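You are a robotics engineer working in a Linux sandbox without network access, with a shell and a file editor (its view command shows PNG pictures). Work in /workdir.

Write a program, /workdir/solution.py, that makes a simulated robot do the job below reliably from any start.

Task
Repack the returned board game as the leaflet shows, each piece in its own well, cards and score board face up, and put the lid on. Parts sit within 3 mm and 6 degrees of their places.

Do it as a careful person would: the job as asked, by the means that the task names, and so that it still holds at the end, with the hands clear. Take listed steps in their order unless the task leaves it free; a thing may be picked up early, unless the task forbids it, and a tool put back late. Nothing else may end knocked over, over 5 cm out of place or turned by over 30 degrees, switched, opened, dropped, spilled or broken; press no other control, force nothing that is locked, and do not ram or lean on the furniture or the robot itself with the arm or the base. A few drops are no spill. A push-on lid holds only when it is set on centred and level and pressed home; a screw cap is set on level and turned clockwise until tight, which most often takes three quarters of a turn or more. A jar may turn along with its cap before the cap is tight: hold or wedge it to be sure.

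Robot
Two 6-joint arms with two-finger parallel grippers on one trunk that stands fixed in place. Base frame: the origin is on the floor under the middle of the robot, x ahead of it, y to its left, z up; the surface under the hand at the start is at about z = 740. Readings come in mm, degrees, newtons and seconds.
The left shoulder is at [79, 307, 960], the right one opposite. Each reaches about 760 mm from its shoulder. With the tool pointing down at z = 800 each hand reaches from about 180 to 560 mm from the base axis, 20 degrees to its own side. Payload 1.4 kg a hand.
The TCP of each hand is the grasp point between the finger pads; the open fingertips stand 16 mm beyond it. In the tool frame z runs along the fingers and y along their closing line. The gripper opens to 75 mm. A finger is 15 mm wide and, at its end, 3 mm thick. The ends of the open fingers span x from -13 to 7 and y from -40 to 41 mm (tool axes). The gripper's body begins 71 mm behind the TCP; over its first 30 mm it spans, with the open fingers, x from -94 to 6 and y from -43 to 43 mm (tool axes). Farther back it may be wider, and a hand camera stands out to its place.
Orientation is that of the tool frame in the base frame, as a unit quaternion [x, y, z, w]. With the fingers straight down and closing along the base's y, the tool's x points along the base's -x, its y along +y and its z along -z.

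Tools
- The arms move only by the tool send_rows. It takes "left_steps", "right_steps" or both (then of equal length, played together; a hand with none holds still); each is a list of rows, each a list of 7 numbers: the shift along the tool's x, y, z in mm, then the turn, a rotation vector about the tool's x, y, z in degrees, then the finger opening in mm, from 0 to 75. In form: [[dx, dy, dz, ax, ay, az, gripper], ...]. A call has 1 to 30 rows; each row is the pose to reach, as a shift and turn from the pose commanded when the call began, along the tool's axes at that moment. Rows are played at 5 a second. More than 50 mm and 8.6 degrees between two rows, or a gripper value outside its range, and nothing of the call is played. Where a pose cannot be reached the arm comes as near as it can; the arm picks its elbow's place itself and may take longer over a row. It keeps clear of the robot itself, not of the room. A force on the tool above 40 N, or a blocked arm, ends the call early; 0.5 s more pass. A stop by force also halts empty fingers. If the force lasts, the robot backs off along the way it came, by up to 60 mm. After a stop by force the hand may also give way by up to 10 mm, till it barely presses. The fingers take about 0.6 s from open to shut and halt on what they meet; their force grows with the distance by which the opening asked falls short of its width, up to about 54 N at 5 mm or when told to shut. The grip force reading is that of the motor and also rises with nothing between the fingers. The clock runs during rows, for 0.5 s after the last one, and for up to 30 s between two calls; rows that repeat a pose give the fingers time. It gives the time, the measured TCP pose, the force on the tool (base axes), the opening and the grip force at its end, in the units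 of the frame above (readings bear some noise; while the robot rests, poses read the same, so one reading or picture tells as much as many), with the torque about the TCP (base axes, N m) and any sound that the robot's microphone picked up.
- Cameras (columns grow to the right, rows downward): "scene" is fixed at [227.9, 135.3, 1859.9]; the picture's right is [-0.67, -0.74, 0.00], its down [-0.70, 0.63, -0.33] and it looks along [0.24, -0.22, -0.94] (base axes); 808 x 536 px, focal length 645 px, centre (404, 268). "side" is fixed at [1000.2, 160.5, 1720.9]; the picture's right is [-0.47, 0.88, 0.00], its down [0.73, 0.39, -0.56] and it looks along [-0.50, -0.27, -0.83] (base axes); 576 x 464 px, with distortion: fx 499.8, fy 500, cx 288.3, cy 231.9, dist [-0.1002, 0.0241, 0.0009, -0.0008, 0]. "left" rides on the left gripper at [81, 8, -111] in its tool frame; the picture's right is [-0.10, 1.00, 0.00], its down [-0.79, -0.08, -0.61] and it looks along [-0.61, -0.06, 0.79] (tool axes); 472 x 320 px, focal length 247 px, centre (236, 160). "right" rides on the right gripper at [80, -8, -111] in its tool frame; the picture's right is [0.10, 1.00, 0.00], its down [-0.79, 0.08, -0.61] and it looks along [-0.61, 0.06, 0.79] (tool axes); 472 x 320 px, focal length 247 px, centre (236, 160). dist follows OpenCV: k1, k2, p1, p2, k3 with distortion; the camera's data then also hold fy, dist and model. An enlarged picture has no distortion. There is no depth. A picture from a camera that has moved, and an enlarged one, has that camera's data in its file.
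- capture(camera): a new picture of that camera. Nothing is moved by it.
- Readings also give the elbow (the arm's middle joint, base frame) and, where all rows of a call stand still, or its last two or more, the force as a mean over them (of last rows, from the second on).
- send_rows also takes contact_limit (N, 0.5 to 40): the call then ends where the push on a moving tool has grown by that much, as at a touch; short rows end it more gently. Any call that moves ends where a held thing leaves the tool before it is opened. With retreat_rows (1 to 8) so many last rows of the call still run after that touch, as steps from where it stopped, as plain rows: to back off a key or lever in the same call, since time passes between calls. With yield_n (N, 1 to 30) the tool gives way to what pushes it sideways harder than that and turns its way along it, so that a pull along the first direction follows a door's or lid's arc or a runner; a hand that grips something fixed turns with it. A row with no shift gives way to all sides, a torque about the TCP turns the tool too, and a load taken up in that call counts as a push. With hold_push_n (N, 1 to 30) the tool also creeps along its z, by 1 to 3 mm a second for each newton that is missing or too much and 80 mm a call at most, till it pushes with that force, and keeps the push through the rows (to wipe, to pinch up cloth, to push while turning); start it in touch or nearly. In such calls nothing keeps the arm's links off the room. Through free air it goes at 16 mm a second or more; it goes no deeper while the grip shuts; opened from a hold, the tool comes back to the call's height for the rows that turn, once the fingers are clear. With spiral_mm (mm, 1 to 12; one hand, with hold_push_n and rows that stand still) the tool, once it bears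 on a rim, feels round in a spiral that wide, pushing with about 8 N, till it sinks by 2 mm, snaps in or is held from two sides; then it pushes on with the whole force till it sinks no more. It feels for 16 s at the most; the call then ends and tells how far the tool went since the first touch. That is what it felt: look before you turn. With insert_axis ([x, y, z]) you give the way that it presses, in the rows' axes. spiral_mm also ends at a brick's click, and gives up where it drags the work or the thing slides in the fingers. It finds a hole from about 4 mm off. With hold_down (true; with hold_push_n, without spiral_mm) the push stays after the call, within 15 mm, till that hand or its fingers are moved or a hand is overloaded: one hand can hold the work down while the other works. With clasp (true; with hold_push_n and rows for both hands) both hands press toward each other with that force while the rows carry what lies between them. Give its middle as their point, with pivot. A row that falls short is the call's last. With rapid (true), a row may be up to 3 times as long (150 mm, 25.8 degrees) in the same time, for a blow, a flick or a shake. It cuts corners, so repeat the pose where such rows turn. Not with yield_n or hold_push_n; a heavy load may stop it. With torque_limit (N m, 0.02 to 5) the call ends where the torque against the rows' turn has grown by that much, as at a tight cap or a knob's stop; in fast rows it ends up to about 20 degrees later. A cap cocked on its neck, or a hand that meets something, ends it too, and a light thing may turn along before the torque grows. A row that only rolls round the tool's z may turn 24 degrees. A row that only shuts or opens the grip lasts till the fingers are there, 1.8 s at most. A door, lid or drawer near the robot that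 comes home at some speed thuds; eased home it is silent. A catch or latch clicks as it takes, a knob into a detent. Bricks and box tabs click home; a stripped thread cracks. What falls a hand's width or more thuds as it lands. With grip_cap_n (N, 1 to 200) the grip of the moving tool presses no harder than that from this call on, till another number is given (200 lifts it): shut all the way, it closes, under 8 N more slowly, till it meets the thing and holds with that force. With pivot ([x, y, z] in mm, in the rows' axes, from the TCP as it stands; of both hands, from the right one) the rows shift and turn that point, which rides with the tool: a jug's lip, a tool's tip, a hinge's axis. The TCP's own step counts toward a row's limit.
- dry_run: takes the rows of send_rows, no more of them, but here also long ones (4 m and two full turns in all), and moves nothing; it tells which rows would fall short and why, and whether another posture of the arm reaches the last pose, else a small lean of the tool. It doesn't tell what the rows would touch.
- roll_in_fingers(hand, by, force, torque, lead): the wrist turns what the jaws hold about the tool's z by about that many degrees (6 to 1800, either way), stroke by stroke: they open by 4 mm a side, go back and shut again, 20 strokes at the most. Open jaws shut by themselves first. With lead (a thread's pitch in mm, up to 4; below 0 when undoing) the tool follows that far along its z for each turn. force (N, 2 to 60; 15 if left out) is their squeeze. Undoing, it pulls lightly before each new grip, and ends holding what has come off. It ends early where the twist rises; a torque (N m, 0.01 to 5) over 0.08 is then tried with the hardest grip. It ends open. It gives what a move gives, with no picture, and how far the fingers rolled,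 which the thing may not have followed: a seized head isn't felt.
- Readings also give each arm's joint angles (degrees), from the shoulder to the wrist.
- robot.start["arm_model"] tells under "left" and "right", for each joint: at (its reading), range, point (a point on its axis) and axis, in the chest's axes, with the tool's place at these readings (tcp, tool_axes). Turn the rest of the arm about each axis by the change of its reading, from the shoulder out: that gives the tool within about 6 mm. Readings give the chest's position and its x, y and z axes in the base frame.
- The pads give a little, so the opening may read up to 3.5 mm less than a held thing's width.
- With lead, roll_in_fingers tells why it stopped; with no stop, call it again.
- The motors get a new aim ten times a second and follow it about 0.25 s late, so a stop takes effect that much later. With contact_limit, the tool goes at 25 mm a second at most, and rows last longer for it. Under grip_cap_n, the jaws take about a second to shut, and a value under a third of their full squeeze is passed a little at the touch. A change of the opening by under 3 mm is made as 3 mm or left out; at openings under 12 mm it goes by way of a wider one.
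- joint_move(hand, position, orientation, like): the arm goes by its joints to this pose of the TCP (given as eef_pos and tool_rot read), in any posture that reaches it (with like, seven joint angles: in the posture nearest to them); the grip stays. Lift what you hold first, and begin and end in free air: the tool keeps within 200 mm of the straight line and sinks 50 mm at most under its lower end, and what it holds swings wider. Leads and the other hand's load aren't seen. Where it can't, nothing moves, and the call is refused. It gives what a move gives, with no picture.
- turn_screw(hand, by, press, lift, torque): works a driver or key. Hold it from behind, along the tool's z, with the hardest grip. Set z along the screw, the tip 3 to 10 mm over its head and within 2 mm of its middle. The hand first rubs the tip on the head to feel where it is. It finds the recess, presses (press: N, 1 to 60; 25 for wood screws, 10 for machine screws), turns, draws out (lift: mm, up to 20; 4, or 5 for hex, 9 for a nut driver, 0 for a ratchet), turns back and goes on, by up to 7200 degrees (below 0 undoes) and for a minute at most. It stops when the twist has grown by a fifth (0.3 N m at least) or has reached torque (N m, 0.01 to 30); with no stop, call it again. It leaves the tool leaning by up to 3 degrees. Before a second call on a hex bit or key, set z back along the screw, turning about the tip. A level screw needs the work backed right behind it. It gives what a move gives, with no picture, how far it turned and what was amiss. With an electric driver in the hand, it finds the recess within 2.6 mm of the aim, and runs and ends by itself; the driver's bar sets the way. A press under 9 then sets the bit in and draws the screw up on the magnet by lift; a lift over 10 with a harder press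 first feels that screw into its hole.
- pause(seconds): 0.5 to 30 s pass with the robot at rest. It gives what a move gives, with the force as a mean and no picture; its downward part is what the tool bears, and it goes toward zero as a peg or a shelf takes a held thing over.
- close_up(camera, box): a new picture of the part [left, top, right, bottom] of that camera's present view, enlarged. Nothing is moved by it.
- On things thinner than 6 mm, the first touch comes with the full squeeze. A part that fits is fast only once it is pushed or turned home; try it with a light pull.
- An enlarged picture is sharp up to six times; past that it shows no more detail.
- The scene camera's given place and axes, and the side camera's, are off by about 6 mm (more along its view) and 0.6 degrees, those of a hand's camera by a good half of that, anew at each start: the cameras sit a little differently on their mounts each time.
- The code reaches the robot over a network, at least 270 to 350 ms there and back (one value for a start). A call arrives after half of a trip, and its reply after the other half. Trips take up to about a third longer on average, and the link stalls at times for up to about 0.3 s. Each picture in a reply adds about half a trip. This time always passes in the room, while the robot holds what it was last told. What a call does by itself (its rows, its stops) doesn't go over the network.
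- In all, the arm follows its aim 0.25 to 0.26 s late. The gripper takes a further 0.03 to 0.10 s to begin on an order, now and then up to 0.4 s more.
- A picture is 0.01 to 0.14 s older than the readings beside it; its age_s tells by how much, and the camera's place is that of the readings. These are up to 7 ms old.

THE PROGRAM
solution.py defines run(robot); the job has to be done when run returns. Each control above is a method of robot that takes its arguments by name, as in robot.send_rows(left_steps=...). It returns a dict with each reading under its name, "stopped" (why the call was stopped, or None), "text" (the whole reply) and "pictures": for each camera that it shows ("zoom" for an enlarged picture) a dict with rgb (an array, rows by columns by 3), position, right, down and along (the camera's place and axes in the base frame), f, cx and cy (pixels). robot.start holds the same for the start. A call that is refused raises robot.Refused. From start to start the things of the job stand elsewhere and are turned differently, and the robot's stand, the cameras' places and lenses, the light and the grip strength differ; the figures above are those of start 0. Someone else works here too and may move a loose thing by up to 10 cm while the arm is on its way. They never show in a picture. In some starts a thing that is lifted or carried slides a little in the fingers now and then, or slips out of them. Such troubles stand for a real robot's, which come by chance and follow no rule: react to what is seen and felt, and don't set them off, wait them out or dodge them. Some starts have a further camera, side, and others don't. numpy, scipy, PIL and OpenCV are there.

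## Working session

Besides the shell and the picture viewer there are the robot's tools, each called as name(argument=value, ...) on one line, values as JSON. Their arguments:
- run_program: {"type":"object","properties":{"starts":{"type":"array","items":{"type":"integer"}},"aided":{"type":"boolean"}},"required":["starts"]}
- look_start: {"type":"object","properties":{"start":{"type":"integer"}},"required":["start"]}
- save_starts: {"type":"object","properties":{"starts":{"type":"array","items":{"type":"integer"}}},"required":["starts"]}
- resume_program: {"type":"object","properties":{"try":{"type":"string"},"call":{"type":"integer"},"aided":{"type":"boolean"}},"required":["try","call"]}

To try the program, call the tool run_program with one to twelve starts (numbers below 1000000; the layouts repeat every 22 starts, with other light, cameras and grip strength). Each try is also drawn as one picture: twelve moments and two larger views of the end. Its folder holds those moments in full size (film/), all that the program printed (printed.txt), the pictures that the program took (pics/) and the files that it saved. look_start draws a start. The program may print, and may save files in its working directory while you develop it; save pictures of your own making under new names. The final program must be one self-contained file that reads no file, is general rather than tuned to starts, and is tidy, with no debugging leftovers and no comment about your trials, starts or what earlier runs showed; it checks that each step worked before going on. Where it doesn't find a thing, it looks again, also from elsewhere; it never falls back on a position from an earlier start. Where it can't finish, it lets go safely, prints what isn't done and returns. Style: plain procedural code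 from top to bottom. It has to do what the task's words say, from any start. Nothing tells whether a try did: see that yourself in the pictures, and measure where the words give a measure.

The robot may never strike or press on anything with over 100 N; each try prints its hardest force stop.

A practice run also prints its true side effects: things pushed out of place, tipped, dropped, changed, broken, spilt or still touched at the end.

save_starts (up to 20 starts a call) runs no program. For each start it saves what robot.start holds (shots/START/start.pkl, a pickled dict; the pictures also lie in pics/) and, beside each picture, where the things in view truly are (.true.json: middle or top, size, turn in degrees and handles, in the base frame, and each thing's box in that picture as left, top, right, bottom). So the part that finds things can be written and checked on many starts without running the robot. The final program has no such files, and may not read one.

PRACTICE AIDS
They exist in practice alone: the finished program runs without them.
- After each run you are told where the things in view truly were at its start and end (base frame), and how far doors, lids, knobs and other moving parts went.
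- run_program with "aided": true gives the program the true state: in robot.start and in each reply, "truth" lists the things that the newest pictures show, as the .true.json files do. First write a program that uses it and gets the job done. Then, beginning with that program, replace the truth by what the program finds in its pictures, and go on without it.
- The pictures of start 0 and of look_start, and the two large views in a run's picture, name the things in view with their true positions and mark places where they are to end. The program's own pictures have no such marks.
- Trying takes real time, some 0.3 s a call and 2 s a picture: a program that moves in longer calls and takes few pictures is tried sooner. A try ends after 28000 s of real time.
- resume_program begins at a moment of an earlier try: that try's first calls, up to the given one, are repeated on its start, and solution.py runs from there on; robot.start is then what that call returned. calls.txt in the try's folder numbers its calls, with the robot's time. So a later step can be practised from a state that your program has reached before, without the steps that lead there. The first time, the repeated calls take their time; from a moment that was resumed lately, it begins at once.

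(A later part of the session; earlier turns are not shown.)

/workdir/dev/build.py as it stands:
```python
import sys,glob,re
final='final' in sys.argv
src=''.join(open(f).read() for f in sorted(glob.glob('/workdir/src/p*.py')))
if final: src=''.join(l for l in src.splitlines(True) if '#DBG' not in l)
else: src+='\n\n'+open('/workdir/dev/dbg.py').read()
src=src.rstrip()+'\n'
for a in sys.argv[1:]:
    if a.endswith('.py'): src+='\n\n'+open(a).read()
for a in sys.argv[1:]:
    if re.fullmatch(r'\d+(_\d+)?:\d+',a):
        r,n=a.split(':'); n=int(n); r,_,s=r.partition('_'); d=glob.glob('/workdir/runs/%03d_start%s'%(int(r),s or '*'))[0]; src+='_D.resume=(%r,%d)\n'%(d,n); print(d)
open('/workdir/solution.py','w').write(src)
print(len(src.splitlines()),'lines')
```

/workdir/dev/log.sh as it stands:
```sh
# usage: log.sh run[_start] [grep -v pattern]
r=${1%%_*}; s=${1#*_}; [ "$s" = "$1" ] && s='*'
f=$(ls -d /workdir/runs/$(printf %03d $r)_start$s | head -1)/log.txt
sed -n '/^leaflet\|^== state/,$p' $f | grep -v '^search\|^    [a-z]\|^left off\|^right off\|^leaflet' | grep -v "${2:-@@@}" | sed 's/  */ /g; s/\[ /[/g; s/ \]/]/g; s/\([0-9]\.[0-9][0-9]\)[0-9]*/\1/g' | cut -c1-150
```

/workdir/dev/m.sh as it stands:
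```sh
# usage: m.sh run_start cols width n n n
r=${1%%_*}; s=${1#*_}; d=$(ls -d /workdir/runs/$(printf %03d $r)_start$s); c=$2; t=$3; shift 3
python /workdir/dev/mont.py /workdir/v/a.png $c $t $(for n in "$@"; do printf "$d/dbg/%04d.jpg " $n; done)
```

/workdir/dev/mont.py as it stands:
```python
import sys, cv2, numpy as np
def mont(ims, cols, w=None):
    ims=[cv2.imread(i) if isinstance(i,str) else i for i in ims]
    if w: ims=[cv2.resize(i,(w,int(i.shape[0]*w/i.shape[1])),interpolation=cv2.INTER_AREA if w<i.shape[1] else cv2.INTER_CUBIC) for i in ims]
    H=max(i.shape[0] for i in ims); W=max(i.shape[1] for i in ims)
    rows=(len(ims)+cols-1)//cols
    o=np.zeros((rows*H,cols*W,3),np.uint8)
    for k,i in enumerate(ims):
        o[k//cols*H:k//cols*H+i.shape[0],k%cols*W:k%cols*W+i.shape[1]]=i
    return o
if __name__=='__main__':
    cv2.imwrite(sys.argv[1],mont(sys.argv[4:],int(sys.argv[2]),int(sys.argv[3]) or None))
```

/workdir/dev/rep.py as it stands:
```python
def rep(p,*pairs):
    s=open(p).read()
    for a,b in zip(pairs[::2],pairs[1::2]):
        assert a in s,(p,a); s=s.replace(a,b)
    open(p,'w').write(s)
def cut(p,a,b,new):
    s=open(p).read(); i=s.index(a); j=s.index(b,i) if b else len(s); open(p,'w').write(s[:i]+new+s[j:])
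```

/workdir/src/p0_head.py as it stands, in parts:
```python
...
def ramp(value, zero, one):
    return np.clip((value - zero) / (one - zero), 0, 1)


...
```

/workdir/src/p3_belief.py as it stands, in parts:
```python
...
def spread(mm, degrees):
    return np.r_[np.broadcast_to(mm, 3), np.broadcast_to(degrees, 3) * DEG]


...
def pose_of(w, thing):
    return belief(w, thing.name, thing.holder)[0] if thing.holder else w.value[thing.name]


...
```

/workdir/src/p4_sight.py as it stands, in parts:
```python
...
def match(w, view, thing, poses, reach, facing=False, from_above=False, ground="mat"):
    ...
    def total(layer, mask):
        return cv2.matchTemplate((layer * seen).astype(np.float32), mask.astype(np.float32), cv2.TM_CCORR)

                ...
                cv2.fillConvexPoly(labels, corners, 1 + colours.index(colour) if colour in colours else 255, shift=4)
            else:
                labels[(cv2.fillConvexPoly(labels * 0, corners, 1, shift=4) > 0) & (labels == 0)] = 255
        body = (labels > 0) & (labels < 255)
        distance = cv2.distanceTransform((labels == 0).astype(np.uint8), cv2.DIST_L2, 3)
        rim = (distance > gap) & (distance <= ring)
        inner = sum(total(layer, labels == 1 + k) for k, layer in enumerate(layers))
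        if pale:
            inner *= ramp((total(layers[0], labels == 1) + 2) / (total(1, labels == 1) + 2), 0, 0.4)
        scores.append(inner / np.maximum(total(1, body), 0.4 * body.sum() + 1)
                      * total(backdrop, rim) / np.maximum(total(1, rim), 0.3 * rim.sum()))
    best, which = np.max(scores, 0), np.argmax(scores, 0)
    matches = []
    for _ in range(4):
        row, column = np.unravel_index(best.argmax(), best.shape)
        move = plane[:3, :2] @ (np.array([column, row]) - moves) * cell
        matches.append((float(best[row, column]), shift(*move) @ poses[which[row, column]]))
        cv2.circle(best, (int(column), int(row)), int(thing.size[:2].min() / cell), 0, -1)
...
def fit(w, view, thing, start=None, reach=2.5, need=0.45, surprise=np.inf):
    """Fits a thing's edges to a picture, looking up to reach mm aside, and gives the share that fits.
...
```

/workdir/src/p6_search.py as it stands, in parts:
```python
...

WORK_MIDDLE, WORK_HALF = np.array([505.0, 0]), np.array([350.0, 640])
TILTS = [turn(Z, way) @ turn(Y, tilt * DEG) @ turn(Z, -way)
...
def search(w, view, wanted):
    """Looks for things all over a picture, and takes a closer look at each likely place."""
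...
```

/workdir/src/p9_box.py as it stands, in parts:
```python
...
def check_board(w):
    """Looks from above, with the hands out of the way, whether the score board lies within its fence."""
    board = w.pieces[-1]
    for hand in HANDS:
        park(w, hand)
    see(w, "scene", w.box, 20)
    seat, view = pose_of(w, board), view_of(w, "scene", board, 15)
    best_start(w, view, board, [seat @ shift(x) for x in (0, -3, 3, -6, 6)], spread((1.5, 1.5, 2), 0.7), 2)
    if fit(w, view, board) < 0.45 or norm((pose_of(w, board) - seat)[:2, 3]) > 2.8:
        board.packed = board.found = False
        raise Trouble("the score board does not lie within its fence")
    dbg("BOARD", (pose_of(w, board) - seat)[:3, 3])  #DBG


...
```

View /workdir/runs/058_start111/film.png

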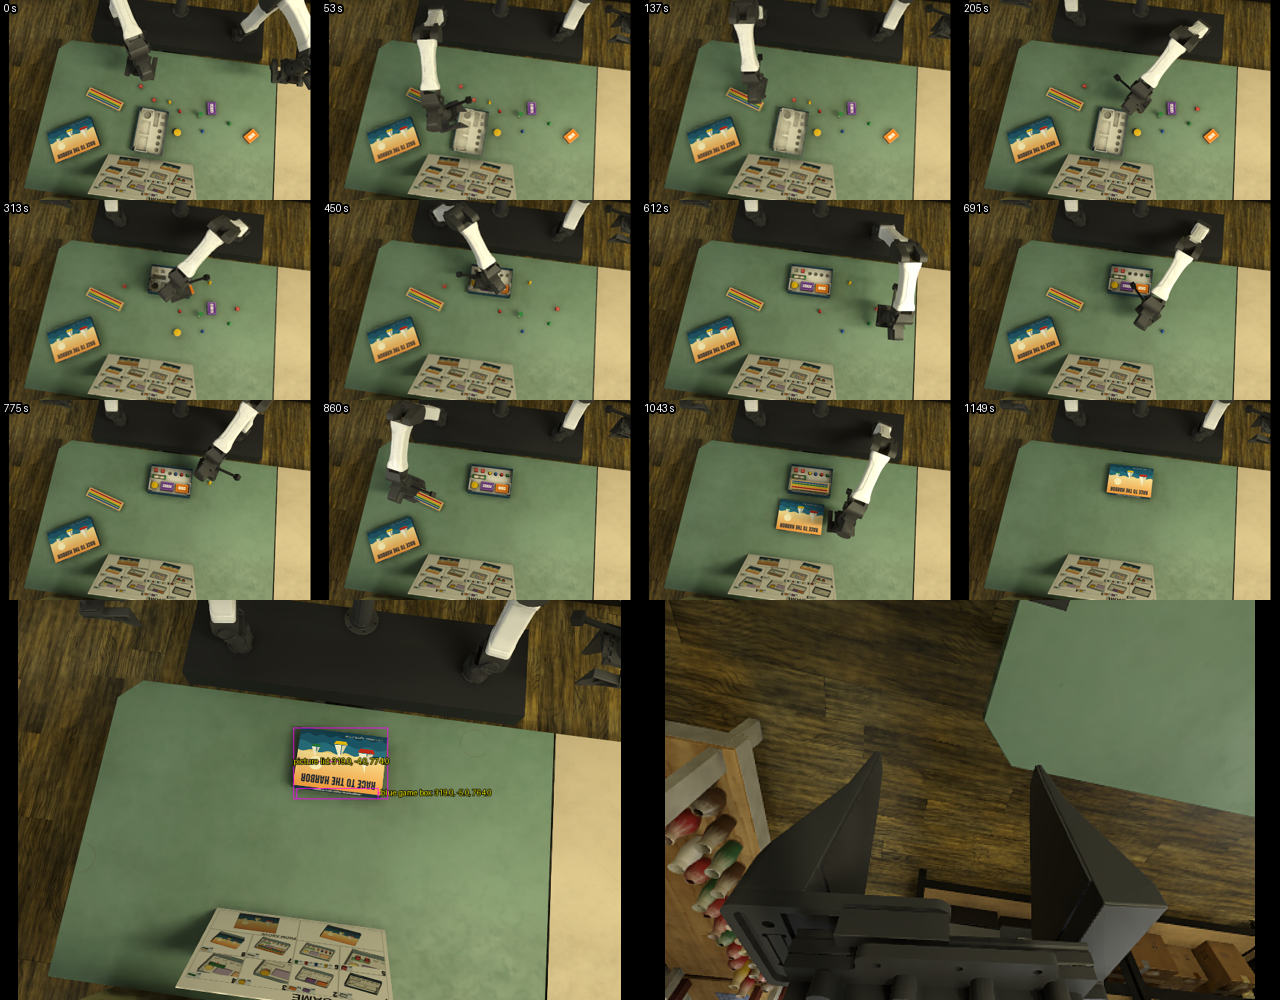

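```bash
cd /workdir; grep -h "^SEAT" runs/058_start111/log.txt | tail -11; sh dev/log.sh 58_115 | grep -n -A45 "^PACK score" | grep -v "slide?" | cut -c1-150 | head -120
```

```text
SEAT purple card pack True 0.98 [-0.9  -0.47  0.39]  t=836/468
SEAT tub True 0.94 [1.55 1.86 0.33]  t=836/469
SEAT timer True 0.85 [ 0.46  0.82 -0.88]  t=836/469
SEAT first die True 0.99 [ 0.46 -0.43  0.09]  t=836/470
SEAT second die True 1.0 [-0.1  -0.78  0.05]  t=836/471
SEAT green pawn True 0.84 [-0.88  0.86  0.12]  t=836/472
SEAT red pawn True 0.94 [-1.27 -0.23  0.17]  t=836/472
SEAT blue pawn True 1.0 [-1.49  0.4  -0.08]  t=836/473
SEAT yellow pawn False 0.0 [-0. -0.  0.]  t=836/473
SEAT yellow pawn True 0.98 [0.38 1.52 0.38]  t=848/476
SEAT score board True 0.98 [ 0.09 -0.04  0.52]  t=899/502
443:PACK score board 0.0 right 0.0 t=923/477
444- again score board [0.81, 0.79] [0.99, 0.99, 0.99]
445- fit 299 right score board f338 n360 share 0.99 step [-0.58 1.33 0.38] [0.12 -0.09 -0.02] chi 1.0 
446- fit 300 right score board f313 n353 share 1.00 step [0.39 0.25 0.32] [0.14 -0.14 0.21] chi 1.2 
447- fit 301 right score board f293 n312 share 1.00 step [0.48 -0.14 0.23] [0.11 -0.15 0.] chi 0.9 
448- grip error [0.58 0.58 1.13 -1.03 0.6 0.54]
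449- width 49.4 50
450- fit 302 right score board f247 n298 share 1.00 step [0.2 0.03 -0.58] [0.31 -0.83 -0.56] chi 1.5 
452- fit 303 right score board f247 n298 share 1.00 step [0.23 0.02 -0.51] [0.29 -1.36 -0.56] chi 1.6 
453- fit 304 right score board f247 n296 share 0.97 step [0.08 -0.02 0.1] [0.14 -0.39 -0.03] chi 0.6 
455- fit 305 right score board f247 n296 share 0.97 step [0.08 0.01 0.06] [0.08 -0.46 -0.03] chi 0.7 
456- fit 306 right box f317 n170 share 0.95 step [0.18 0.66 0.41] [0.14 -0.04 -0.03] chi 0.8 
457- fit 307 right box f306 n170 share 0.94 step [-0.1 1.02 0.48] [0.15 -0.04 0.05] chi 1.3 
458- fit 308 right score board f247 n296 share 0.95 step [0.07 0.01 -0.] [0.09 -0.6 0.01] chi 0.9 
459- fit 309 right box f247 n157 share 0.94 step [0.12 0.66 0.36] [0.08 -0.06 0.] chi 0.9 
460- fit 310 scene box f2788 n147 share 0.94 step [0.09 1.19 -0.21] [0.13 0.03 -0.05] chi 2.9 
461- fit 311 scene score board f2788 n75 share 0.97 step [0.09 0.79 -0.06] [0.03 -0.08 -0.] chi 0.6 
462- look [1.41 0.52 -0.24] [-0.64 0.33 2.33] [-0.2 -0.7 0.9]
463- fit 312 right score board f247 n295 share 0.97 step [0.04 -0.02 0.03] [-0.06 -0.4 -0.] chi 0.8 
464- fit 313 right box f247 n160 share 0.95 step [0.44 0.09 0.22] [0.07 -0.05 -0.] chi 0.6 
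465- fit 314 scene box f2790 n145 share 0.94 step [-0.05 0.36 0.08] [0.07 -0.01 -0.04] chi 0.9 
466- fit 315 scene score board f2790 n74 share 0.97 step [0.01 -0.05 -0.02] [0.05 0.1 0.03] chi 0.4 
467- look [1.62 0.44 -0.22] [-0.07 -0.15 -4.93] [-3.2 -4. 0.7]
468- fit 316 right box f321 n193 share 0.99 step [-0.03 -0.12 0.45] [-0. 0.1 -0.02] chi 1.0 
469- fit 317 right box f321 n197 share 0.99 step [0.02 -0.03 0.03] [-0. 0.07 0.] chi 0.7 
470- fit 318 right score board f321 n357 share 0.99 step [0.2 0.75 0.71] [0.6 -0.64 -0.23] chi 1.5 
471-SEAT score board True 0.99 [-0.74 0.2 0.66] t=978/503
472-== state 582
473- fit 319 scene box f2665 n458 share 0.96 step [0.04 0.04 0.34] [0.09 0.05 -0.] chi 1.0 
474- fit 320 scene score board f3660 n413 share 0.80 step [0.71 -0.98 3.25] [-0.18 -1.09 -0.15] chi 2.3 
475-TROUBLE the score board does not lie within its fence t=986/508
476- fit 321 left box f247 n327 share 0.54 step [-0.63 1.21 -0.72] [0.23 0.12 0.03] chi 1.5 REJECT
477- fit 322 left box f247 n328 share 0.57 step [-0.73 1.13 -0.87] [0.18 0.09 0.03] chi 1.4 
478- fit 323 left box f305 n313 share 0.69 step [0.27 0.21 0.46] [0.06 0.05 0.03] chi 1.6 
479- fit 324 left score board f305 n363 share 0.99 step [0.41 0.73 1.28] [-0.09 -0.42 -0.22] chi 1.8 
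480-SEAT score board True 0.99 [-0.75 0.4 1.13] t=1000/513
481-== state 593
482- fit 325 scene box f2665 n453 share 0.95 step [0.42 -0.19 0.22] [0.05 0.03 -0.05] chi 1.0 
483- fit 326 scene score board f3660 n414 share 0.90 step [0.5 -2.08 2.27] [-0.09 -0.94 -0.17] chi 2.2 
484-BOARD [0.48 0.98 2.14] t=1011/519
485-CLASP inf {'left': 0, 'right': 0} [578.1 -267.44 756.06] -98.16 t=1011/519
486-DRAG lid right 50 [578.1 -267.44] [490. -20.] -90 [0.02 0.03 33.27] 60 22.0 t=1011/522
487- again lid [0.68, 0.69] [0.94, 0.94, 0.94]
488- fit 327 right lid f247 n184 share 0.94 step [-1.46 -4.43 0.39] [-0.13 -0.03 -0.02] chi 0.8 
```

```bash
cd /workdir; for d in runs/05[0478]_*; do echo $(basename $d) $(grep "^BOARD" $d/log.txt | cut -d't' -f1); done | cut -c1-150; sh dev/m.sh 58_115 3 420 320 324 326
```

```text
050_start24 BOARD [-0.27 0.29 0.53] BOARD [-0.29 0.28 0.4 ] BOARD [-0.27 0.28 0.42]
050_start30 BOARD [0.76 0.98 0.97] BOARD [0.79 0.99 0.95] BOARD [0.79 0.98 0.81]
050_start31 BOARD [-1.29 0.85 1.29] BOARD [-1.21 0.89 0.91]
050_start33 BOARD [-0.87 0.45 1.08] BOARD [-0.85 0.45 0.88]
050_start36 BOARD [ 0.34 -0.34 1.76] BOARD [ 0.37 -0.13 0.95]
050_start40 BOARD [ 0.01 -0.02 1.89] BOARD [ 0.04 -0.03 1.51]
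054_start25 BOARD [-1.06 -1.18 0.85] BOARD [-1.08 -1.14 0.97]
054_start37 BOARD [-0.3 -1.4 -0.45] BOARD [-0.31 -1.41 -0.45]
054_start54 BOARD [ 0.15 -0.09 0.34] BOARD [ 0.16 -0.11 0.26] BOARD [ 0.15 -0.12 0.2 ] BOARD [ 0.15 -0.14 0.16] BOARD [ 0.16 -0.14 0.23] BOARD [ 0.16 
054_start60 BOARD [-0.93 0.31 1.83] BOARD [-1.01 0.28 1.57]
054_start61 BOARD [0.15 0.41 2.73] BOARD [0.16 0.27 2.75] BOARD [0.07 0.26 2.46] BOARD [0.07 0.25 2.49] BOARD [-0.13 0.32 1.71]
054_start65 BOARD [ 1. -0.19 1.27] BOARD [ 0.96 -0.16 1.22]
057_start26 BOARD [-0.95 0.9 0.83] BOARD [-0.92 0.88 0.76]
057_start27 BOARD [-0.88 -0.61 -0. ] BOARD [-0.95 -0.35 0.52]
057_start34 BOARD [-0.85 -0.98 2.26] BOARD [-0.79 -1.08 1.99]
057_start35 BOARD [ 0.31 -0.64 2.17] BOARD [ 0.44 -0.27 1.3 ]
057_start41 BOARD [-0.08 -0.9 1.04] BOARD [-0.02 -0.6 0.25]
057_start42 BOARD [0.33 1.01 0.38] BOARD [0.25 0.98 0.25]
057_start44 BOARD [0.12 0.18 2.21] BOARD [0.1 0.17 1.91] BOARD [0.09 0.17 1.73]
057_start45 BOARD [-0.33 -0.21 0.96] BOARD [-0.24 -0.1 1.41] BOARD [-0.33 -0.14 1.16] BOARD [-0.32 -0.12 1.22] BOARD [-0.43 -0.3 0.78]
057_start51 BOARD [-0.63 -0.85 1.32] BOARD [-0.6 -0.79 1.14]
057_start72 BOARD [0.27 0.76 1.66] BOARD [0.26 0.76 1.61] BOARD [0.24 0.76 1.53] BOARD [0.22 0.76 1.49] BOARD [0.18 0.76 1.35] BOARD [0.46 0.89 1.13]
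058_start110 BOARD [-0.33 -0.66 1.24] BOARD [-0.28 -0.69 0.99] BOARD [-0.28 -0.84 0.83]
058_start111 BOARD [ 0.36 -0.24 2.25] BOARD [ 0.3 -0.25 2.05] BOARD [ 0.28 -0.27 2.01] BOARD [ 0.26 -0.29 1.96] BOARD [ 0.17 -0.37 1.66]
058_start112 BOARD [ 0.3 -1.4 3.91] BOARD [-0.38 -1.37 1.84] BOARD [-0.45 -1.38 1.64]
058_start113 BOARD [-0.66 -0.54 1.21] BOARD [-0.69 -0.54 1.05]
058_start114 BOARD [0.88 1.14 0.41] BOARD [0.9 1.03 0.15]
058_start115 BOARD [0.48 0.98 2.14] BOARD [0.41 0.99 1.76]
058_start116 BOARD [-0.8 1.62 1. ] BOARD [-0.82 1.61 1.03] BOARD [-0.82 1.64 1.01] BOARD [-0.84 1.64 1.06] BOARD [-0.85 1.64 1.07]
058_start117 BOARD [0.81 0.07 1.86] BOARD [0.84 0.07 1.56]
058_start118 BOARD [-0.51 -1.48 1.13] BOARD [-0.51 -1.45 1.19] BOARD [-0.49 -1.46 1.1 ]
058_start119 BOARD [-1.11 -0.93 1.43] BOARD [-1.15 -0.95 1.22]
058_start120 BOARD [-0.71 -1.11 0.77] BOARD [-0.68 -1.12 0.58] BOARD [-0.66 -1.13 0.48] BOARD [-0.64 -1.12 0.34] BOARD [-0.55 -0.94 -0.38] BOARD [-0.5
```

View /workdir/v/a.png

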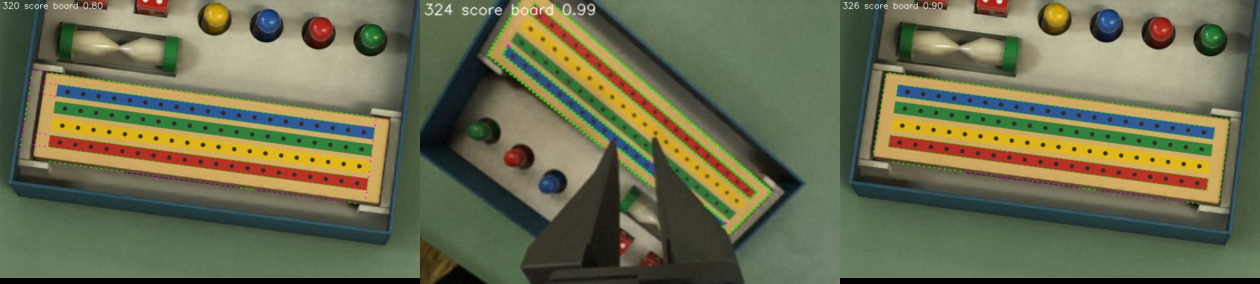

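```bash
cd /workdir; sh dev/log.sh 58_118 | grep -B26 -A14 "TROUBLE" | grep -v "^  *fit" | cut -c1-170; echo ------; sh dev/log.sh 58_120 | grep -B12 -A30 "TROUBLE" | grep -v "^  *fit" | cut -c1-170
```

```text
 slide? 0.75 0.75 92 92 [-0.37 0.06 0.58 0.02 0.16 0.] 0.7
 look [0.49 0.32 -0.87] [-0.17 0.26 2.54] [-2.5 -3.4 1.4]
 look [1.05 -0.73 -0.83] [0.16 -0.31 -6.16] [-1.7 -1.9 2.2]
SEAT tub True 0.76 [0.83 -0.97 -0.06] t=466/278
== state 247
PACK timer 0.3 left 10.0 t=466/278
 again timer [0.79, 0.74] [0.95, 0.95, 0.95]
 grip error [-0.25 -0.46 -1.01 0.24 -0.14 -0.66]
 width 20.8 21
 slide? 0.91 0.91 148 148 [0.49 0.15 -1.56 0.02 0.9 0.14] 1.4
TROUBLE the timer is not held so that it can go into its well t=493/289
== state 266
 touch 9.53 6.99 [1.6 1. 11.8]
== state 273
PACK timer 0.3 left 10.0 t=512/299
 again timer [0.76, 0.69] [0.84, 0.84, 0.84]
 grip error [0.52 -0.26 0.48 0.07 0.12 0.11]
 width 20.8 21
 slide? 0.83 0.82 136 134 [0.79 0.13 -2.48 0.06 0.93 0.35] 2.2
------
 look [-0.82 -0.74 -0.07] [-0.04 -0.41 2.18] [-3.4 5.1 1.2]
 look [-0.84 -0.63 0.08] [0.51 -0.97 -6.37] [-3.9 5.4 1.2]
SEAT purple card pack True 0.96 [0.29 -0.89 0.] t=331/195
== state 197
PACK tub inf None None t=331/195
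STAGE tub inf None None t=331/195
TROUBLE no hand can grip the tub t=331/195
 there timer 0.76
NEAR tub 0.7 0.38 [49.84 -432.93 771.95] [-0.02 -0.96 0.27] t=347/205
NEAR tub 0.67 0.1 [107.97 -439.12 766.11] [-0.62 -0.78 0.] t=353/212
NEAR tub 0.53 0.06 [47.29 -492.06 787.3] [-0.95 -0.08 -0.29] t=362/219
== state 216
PACK tub 0.2 left 10.0 t=374/223
 there timer 0.79
 again tub [0.9, 0.87] [0.89, 0.89, 0.89]
 grip error [-0.99 0.54 -0.89 0.36 0.64 -0.77]
 width 34.7 36
 slide? 0.8 0.8 94 94 [-0.04 -0.12 -0.69 0.46 0.19 0.08] 0.8
 slide? 0.67 0.68 79 80 [0.24 0.04 -0.36 0.07 -0.27 0.01] 0.5
 look [1.34 -0.28 0.53] [-0.38 -0.23 2.41] [-1.1 -0.6 2.5]
 look [2.3 -0.28 0.63] [-0.23 -0.75 -5.72] [-1.7 2.5 1.6]
```

```bash
cd /workdir; sh dev/log.sh 58_120 | grep -n -i "tub\|timer" | head -40 | cut -c1-190; ls runs/058_start120/pics | head -5;  sh dev/log.sh 58_118 | grep -B14  "TROUBLE" | cut -c1-170
```

```text
4: there timer 0.77
5: fit 43 scene timer f3952 n186 share 0.80 step [-1.07 0.25 0.41] [0.16 -0.16 0.06] chi 1.2 
15: there timer 0.8
16: fit 47 scene timer f3955 n186 share 0.78 step [0.02 0.03 -0.1] [0.03 -0.03 0.01] chi 0.5 
35: there timer 0.7
36: fit 56 scene timer f3955 n187 share 0.80 step [0.04 0.05 -0.1] [0.03 -0.03 0.01] chi 0.5 
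117:PACK tub inf None None t=331/195
118:STAGE tub inf None None t=331/195
119:TROUBLE no hand can grip the tub t=331/195
120: there timer 0.76
121: fit 109 scene timer f3955 n187 share 0.81 step [0.06 0.06 -0.1] [0.02 -0. 0.] chi 0.5 
122:NEAR tub 0.7 0.38 [49.84 -432.93 771.95] [-0.02 -0.96 0.27] t=347/205
123:NEAR tub 0.67 0.1 [107.97 -439.12 766.11] [-0.62 -0.78 0.] t=353/212
124:NEAR tub 0.53 0.06 [47.29 -492.06 787.3] [-0.95 -0.08 -0.29] t=362/219
125: fit 110 left tub f828 n196 share 0.75 step [-0.34 0.05 -0.07] [-0.03 0.08 0.] chi 0.4 
127:PACK tub 0.2 left 10.0 t=374/223
128: there timer 0.79
129: fit 111 scene timer f3952 n187 share 0.80 step [0.07 0.05 -0.11] [0.01 -0. 0.] chi 0.4 
130: again tub [0.9, 0.87] [0.89, 0.89, 0.89]
131: fit 112 left tub f773 n160 share 0.89 step [-2.41 0.28 0.1] [-0.04 0.17 0.02] chi 1.0 
132: fit 113 left tub f914 n159 share 0.96 step [-0.21 -1.12 0.39] [-0.01 0.04 -0.06] chi 1.2 
133: fit 114 left tub f839 n159 share 0.99 step [-0.42 0.54 0.65] [0.01 0.04 0.07] chi 1.5 
136: fit 115 left tub f696 n118 share 0.80 step [0.17 0.18 0.67] [-0.07 -0.5 0.] chi 0.8 
138: fit 116 left tub f696 n118 share 0.80 step [0.17 0.23 0.56] [-0.07 -0.55 0.] chi 0.8 
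139: fit 117 left tub f693 n118 share 0.68 step [-0.34 0.64 -3.58] [-0.27 -0.07 0.] chi 1.2 
141: fit 118 left tub f693 n118 share 0.67 step [0. 0.02 0.1] [-0.16 -0.05 0.] chi 0.2 
144: fit 121 left tub f565 n112 share 0.78 step [-0.12 0.06 0.35] [-0.07 -0.04 -0.] chi 0.8 
147: fit 123 left tub f563 n77 share 0.81 step [0.02 -0.18 -0.01] [-1.02 -0.28 0.] chi 1.4 
152: fit 127 left tub f790 n112 share 0.88 step [1.77 -0.44 0.11] [0.09 0.78 -0.11] chi 1.6 
153:SEAT tub True 0.88 [-0.42 -1.76 0.12] t=418/247
155:PACK timer inf None None t=418/247
156:STAGE timer 2.0 left [410. 400. 751.] t=418/254
157: there timer 0.81
158: fit 128 scene timer f3952 n186 share 0.87 step [0.1 0.09 0.23] [-0.01 0.04 -0.02] chi 2.7 
159: again timer [0.7, 0.6] [0.8, 0.8, 0.8]
160: fit 129 left timer f462 n110 share 0.80 step [-1.22 -4.27 -1.07] [-0.33 0.08 -0.14] chi 2.4 
161: fit 130 left timer f565 n160 share 0.86 step [0.68 0.16 -1.05] [-0.1 -0.02 0.] chi 2.0 
162: fit 131 left timer f506 n121 share 0.86 step [-0.95 1.6 0.06] [-0.12 0.17 0.08] chi 2.2 
165: fit 132 left timer f448 n91 share 0.91 step [-0.57 0.85 -0.6] [-1.05 -0.99 0.] chi 0.6 
167: fit 133 left timer f448 n91 share 0.91 step [-0.55 0.75 -0.61] [-0.76 -0.91 0.] chi 1.3 
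000_left.json
000_left.png
000_right.json
000_right.png
000_scene.json
 fit 121 right box f723 n131 share 0.85 step [0.02 0.02 -0.01] [0.04 0.06 -0.03] chi 0.7 
 fit 122 right tub f723 n106 share 0.76 step [-0.98 -0.83 -0.06] [-0.54 -1.12 -0.06] chi 1.6 
SEAT tub True 0.76 [0.83 -0.97 -0.06] t=466/278
== state 247
PACK timer 0.3 left 10.0 t=466/278
 again timer [0.79, 0.74] [0.95, 0.95, 0.95]
 fit 123 left timer f529 n147 share 0.95 step [1.49 0.8 0.01] [-0.43 -0.02 0.01] chi 1.9 
 fit 124 left timer f599 n177 share 0.79 step [0.01 -0.5 0.44] [-0.2 -0.04 0.14] chi 1.6 
 fit 125 left timer f560 n180 share 0.83 step [0.3 -0.55 0.33] [-0.11 -0.06 -0.] chi 1.1 
 grip error [-0.25 -0.46 -1.01 0.24 -0.14 -0.66]
 width 20.8 21
 fit 126 left timer f489 n163 share 0.91 step [-0.17 -0.77 1.46] [-0.91 0.01 -0.15] chi 0.8 
 slide? 0.91 0.91 148 148 [0.49 0.15 -1.56 0.02 0.9 0.14] 1.4
 fit 127 left timer f489 n163 share 0.91 step [-0.14 -0.5 1.15] [-0.74 0.01 -0.13] chi 1.3 
TROUBLE the timer is not held so that it can go into its well t=493/289
```

```bash
cd /workdir; grep -n "search\|^    " runs/058_start120/log.txt | head -50 | cut -c1-200
```

```text
1:search scene box [ 463. -120.  740.] -> box [('box', [0.88]), ('lid', [0.36])]
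3:search scene lid [ 697. -420.  756.] -> lid [('lid', [0.79])]
5:search scene score board [ 433. -372.  746.] -> score board [('score board', [0.75])]
7:search scene orange card pack [655. -18. 749.] -> orange card pack [('orange card pack', [0.85])]
9:search scene green pawn [427. 162. 756.] -> green pawn [('timer', [0.38, 0.49]), ('green pawn', [0.92, 0.58])]
11:search scene blue pawn [503.  46. 756.] -> blue pawn [('blue pawn', [0.88, 0.58])]
13:search scene yellow pawn [367. 318. 756.] -> yellow pawn [('yellow pawn', [0.93, 0.62])]
15:search scene red pawn [247. 150. 756.] -> red pawn [('first die', [0.5]), ('second die', [0.5]), ('red pawn', [0.84, 0.51])]
17:search scene timer [402.33 180.89 751.  ] -> timer [('timer', [0.37, 0.48])]
18:search scene timer [451.22 144.22 751.  ] -> timer [('timer', [0.38, 0.48])]
19:search scene timer [639.44 251.78 775.  ] -> timer [('timer', [0.51, 0.39])]
20:search scene first die [433.  70. 749.] -> first die [('first die', [0.75]), ('second die', [0.75])]
22:search scene tub [ 725. -224.  753.] -> tub [('tub', [0.17, 0.39, 0.21])]
23:search scene tub [725. 160. 753.] -> tub [('tub', [0.03, 0.14, 0.08])]
24:search scene timer [443.89 188.22 751.  ] -> timer [('timer', [0.23, 0.46])]
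25:search scene timer [421.89 195.56 751.  ] -> timer [('timer', [0.11, 0.49])]
26:search scene tub [457. 208. 753.] -> second die [('tub', [0.02, 0.08, 0.07]), ('second die', [0.58])]
28:search scene tub [413. 376. 753.] -> tub [('tub', [0.46, 0.34, 0.07])]
29:search scene tub [553. 176. 753.] -> tub [('tub', [0.16, 0.29, 0.27])]
30:search scene purple card pack [541. 198. 749.] -> purple card pack [('purple card pack', [0.43])]
31:search scene timer [ 832.56 -613.56  775.  ] -> timer [('timer', [0.0, 0.09])]
32:search scene tub [ 153. -416.  758.] -> tub [('tub', [0.0, 0.68, 0.14])]
63:search left purple card pack [541. 186. 749.] -> purple card pack [('purple card pack', [0.85])]
65:search left timer [644.33 239.56 775.  ] -> timer [('timer', [0.78, 0.45])]
69:    box (array([ 466.22, -138.  ,  740.  ]), np.float64(42.0), np.float64(1.0)) 
70:    lid (array([ 701.75, -437.9 ,  756.02]), np.float64(14.9), np.float64(1.0)) 
71:    orange card pack (array([660.27, -30.26, 748.98]), np.float64(5.0), np.float64(1.0)) 
72:    purple card pack (array([545.37, 182.38, 749.03]), np.float64(100.0), np.float64(1.0)) 
73:    tub (array([ 146.8 , -443.71,  758.  ]), np.float64(178.4), np.float64(-0.0)) 
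74:    timer (array([642.74, 238.74, 774.94]), np.float64(0.0), np.float64(1.0)) 
75:    first die (array([435.87,  54.5 , 749.01]), np.float64(36.7), np.float64(1.0)) 
76:    second die (array([457.93, 195.18, 748.99]), np.float64(72.5), np.float64(1.0)) 
77:    green pawn (array([432.07, 152.65, 756.  ]), np.float64(-0.0), np.float64(1.0)) 
78:    red pawn (array([247.13, 140.11, 755.99]), np.float64(-0.0), np.float64(1.0)) 
79:    blue pawn (array([508.93,  31.93, 756.  ]), np.float64(0.0), np.float64(1.0)) 
80:    yellow pawn (array([369.4 , 310.31, 756.  ]), np.float64(0.0), np.float64(1.0)) 
81:    score board (array([ 439.01, -391.72,  746.01]), np.float64(-75.5), np.float64(1.0)) 
207:search left tub [417. 360. 753.] -> tub [('tub', [0.78, 0.42, 0.05])]
211:    box (array([312.19,  -0.61, 740.42]), np.float64(89.3), np.float64(1.0)) 
212:    lid (array([ 701.75, -437.9 ,  756.02]), np.float64(14.9), np.float64(1.0)) 
213:    orange card pack (array([279.45, -64.25, 763.4 ]), np.float64(89.3), np.float64(1.0)) packed
214:    purple card pack (array([280.39,  13.74, 763.52]), np.float64(-90.7), np.float64(1.0)) packed
215:    tub (array([417.02, 361.66, 753.01]), np.float64(0.0), np.float64(1.0)) 
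216:    timer (array([640.67, 235.86, 774.88]), np.float64(0.0), np.float64(1.0)) 
217:    first die (array([435.87,  54.5 , 749.01]), np.float64(36.7), np.float64(1.0)) 
218:    second die (array([457.93, 195.18, 748.99]), np.float64(72.5), np.float64(1.0)) 
219:    green pawn (array([432.07, 152.65, 756.  ]), np.float64(-0.0), np.float64(1.0)) 
220:    red pawn (array([247.13, 140.11, 755.99]), np.float64(-0.0), np.float64(1.0)) 
221:    blue pawn (array([508.93,  31.93, 756.  ]), np.float64(0.0), np.float64(1.0)) 
222:    yellow pawn (array([369.4 , 310.31, 756.  ]), np.float64(0.0), np.float64(1.0)) 
```

View /workdir/runs/058_start120/pics/000_scene.png

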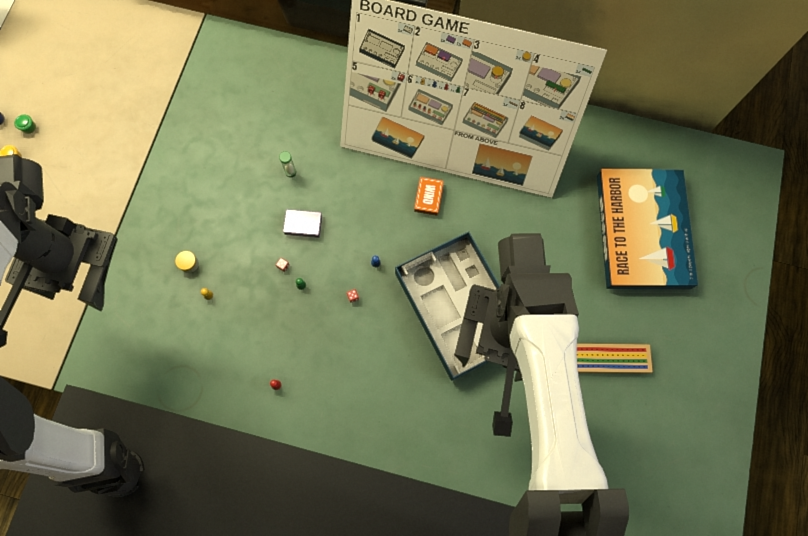

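```bash
cd /workdir; sed -n 30,36p runs/058_start120/log.txt | cut -c1-160; sh dev/m.sh 58_120 3 400 9 10 11; grep -h "^search" runs/05[0478]_*/log.txt | python -c "
import sys,re
for l in sys.stdin:
    m=re.search(r'\[\s*([-\d.]+)\s+([-\d.]+)\s+([-\d.]+)\s*\] -> ([a-z ]+) ',l)
    x,y=float(m[1]),float(m[2])
    sc=max(map(float,re.findall(r'\b[01]\.\d+',l.split('->')[1])))
    if (x<235 or x>730 or abs(y)>510) and sc>0.4: print(l.strip()[:170])
"
```

```text
search scene purple card pack [541. 198. 749.] -> purple card pack [('purple card pack', [0.43])]
search scene timer [ 832.56 -613.56  775.  ] -> timer [('timer', [0.0, 0.09])]
search scene tub [ 153. -416.  758.] -> tub [('tub', [0.0, 0.68, 0.14])]
  fit 11 scene tub f3955 n59 share 0.71 step [ 0.6 -3.  -0.4] [-0.01 -0.15  3.16] chi 1.2 
  fit 12 left box f247 n580 share 0.90 step [  7.9 -12.2  -6.4] [-0.11 -1.   -0.36] chi 1.4 
  fit 13 left box f247 n528 share 0.91 step [-4.89 -2.91 -3.37] [ 0.93  0.23 -0.16] chi 1.7 
  fit 14 left box f247 n570 share 0.88 step [ 0.42 -0.06  1.62] [-0.4   0.12  0.02] chi 1.5 
search scene second die [441. 532. 749.] -> second die [('second die', [0.68])]
search scene tub [ 169. -224.  758.] -> tub [('tub', [0.0, 0.65, 0.22])]
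search scene second die [753. 180. 749.] -> second die [('second die', [0.5])]
search left second die [751. 178. 749.] -> second die [('second die', [0.62])]
search scene tub [773. 256. 753.] -> tub [('yellow pawn', [0.46, 0.45]), ('tub', [0.75, 0.56, 0.1])]
search scene tub [ 153. -396.  753.] -> tub [('tub', [0.0, 0.49, 0.48])]
search scene tub [ 753. -296.  753.] -> tub [('tub', [0.25, 0.43, 0.37])]
search scene tub [ 153. -416.  758.] -> tub [('tub', [0.0, 0.68, 0.14])]
```

View /workdir/v/a.png

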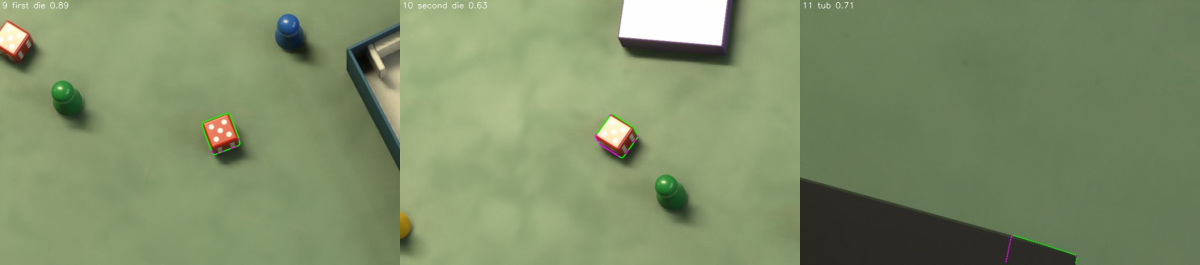

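```bash
cd /workdir; cat > dev/e.py <<'EOF'
from rep import *
rep('src/p4_sight.py',
'''            inner *= ramp((total(layers[0], labels == 1) + 2) / (total(1, labels == 1) + 2), 0, 0.4)
''','''            area = np.maximum(total(1, labels == 1), 0.5 * np.sum(labels == 1))
            inner *= ramp((total(layers[0], labels == 1) + 2) / (area + 2), 0, 0.4)
''')
rep('src/p6_search.py','np.array([505.0, 0]), np.array([350.0, 640])','np.array([520.0, 0]), np.array([335.0, 640])')
rep('src/p9_box.py','''spread((1.5, 1.5, 2), 0.7), 2)
    if fit(w, view, board) < 0.45 or norm((pose_of(w, board) - seat)[:2, 3]) > 2.8:
        board.packed = board.found = False
''','''spread((1.5, 1.5, 3), 1), 2)
    seen = fit(w, view, board) >= 0.45
    if not seen or norm((pose_of(w, board) - seat)[:2, 3]) > 2.8:
        # At first a hand takes a closer look; if the doubt comes back, the board is set in anew.
        board.packed, board.found = False, seen and board.failures > 0
''')
EOF
PYTHONPATH=dev python dev/e.py; python dev/build.py
```

```text
2616 lines
```

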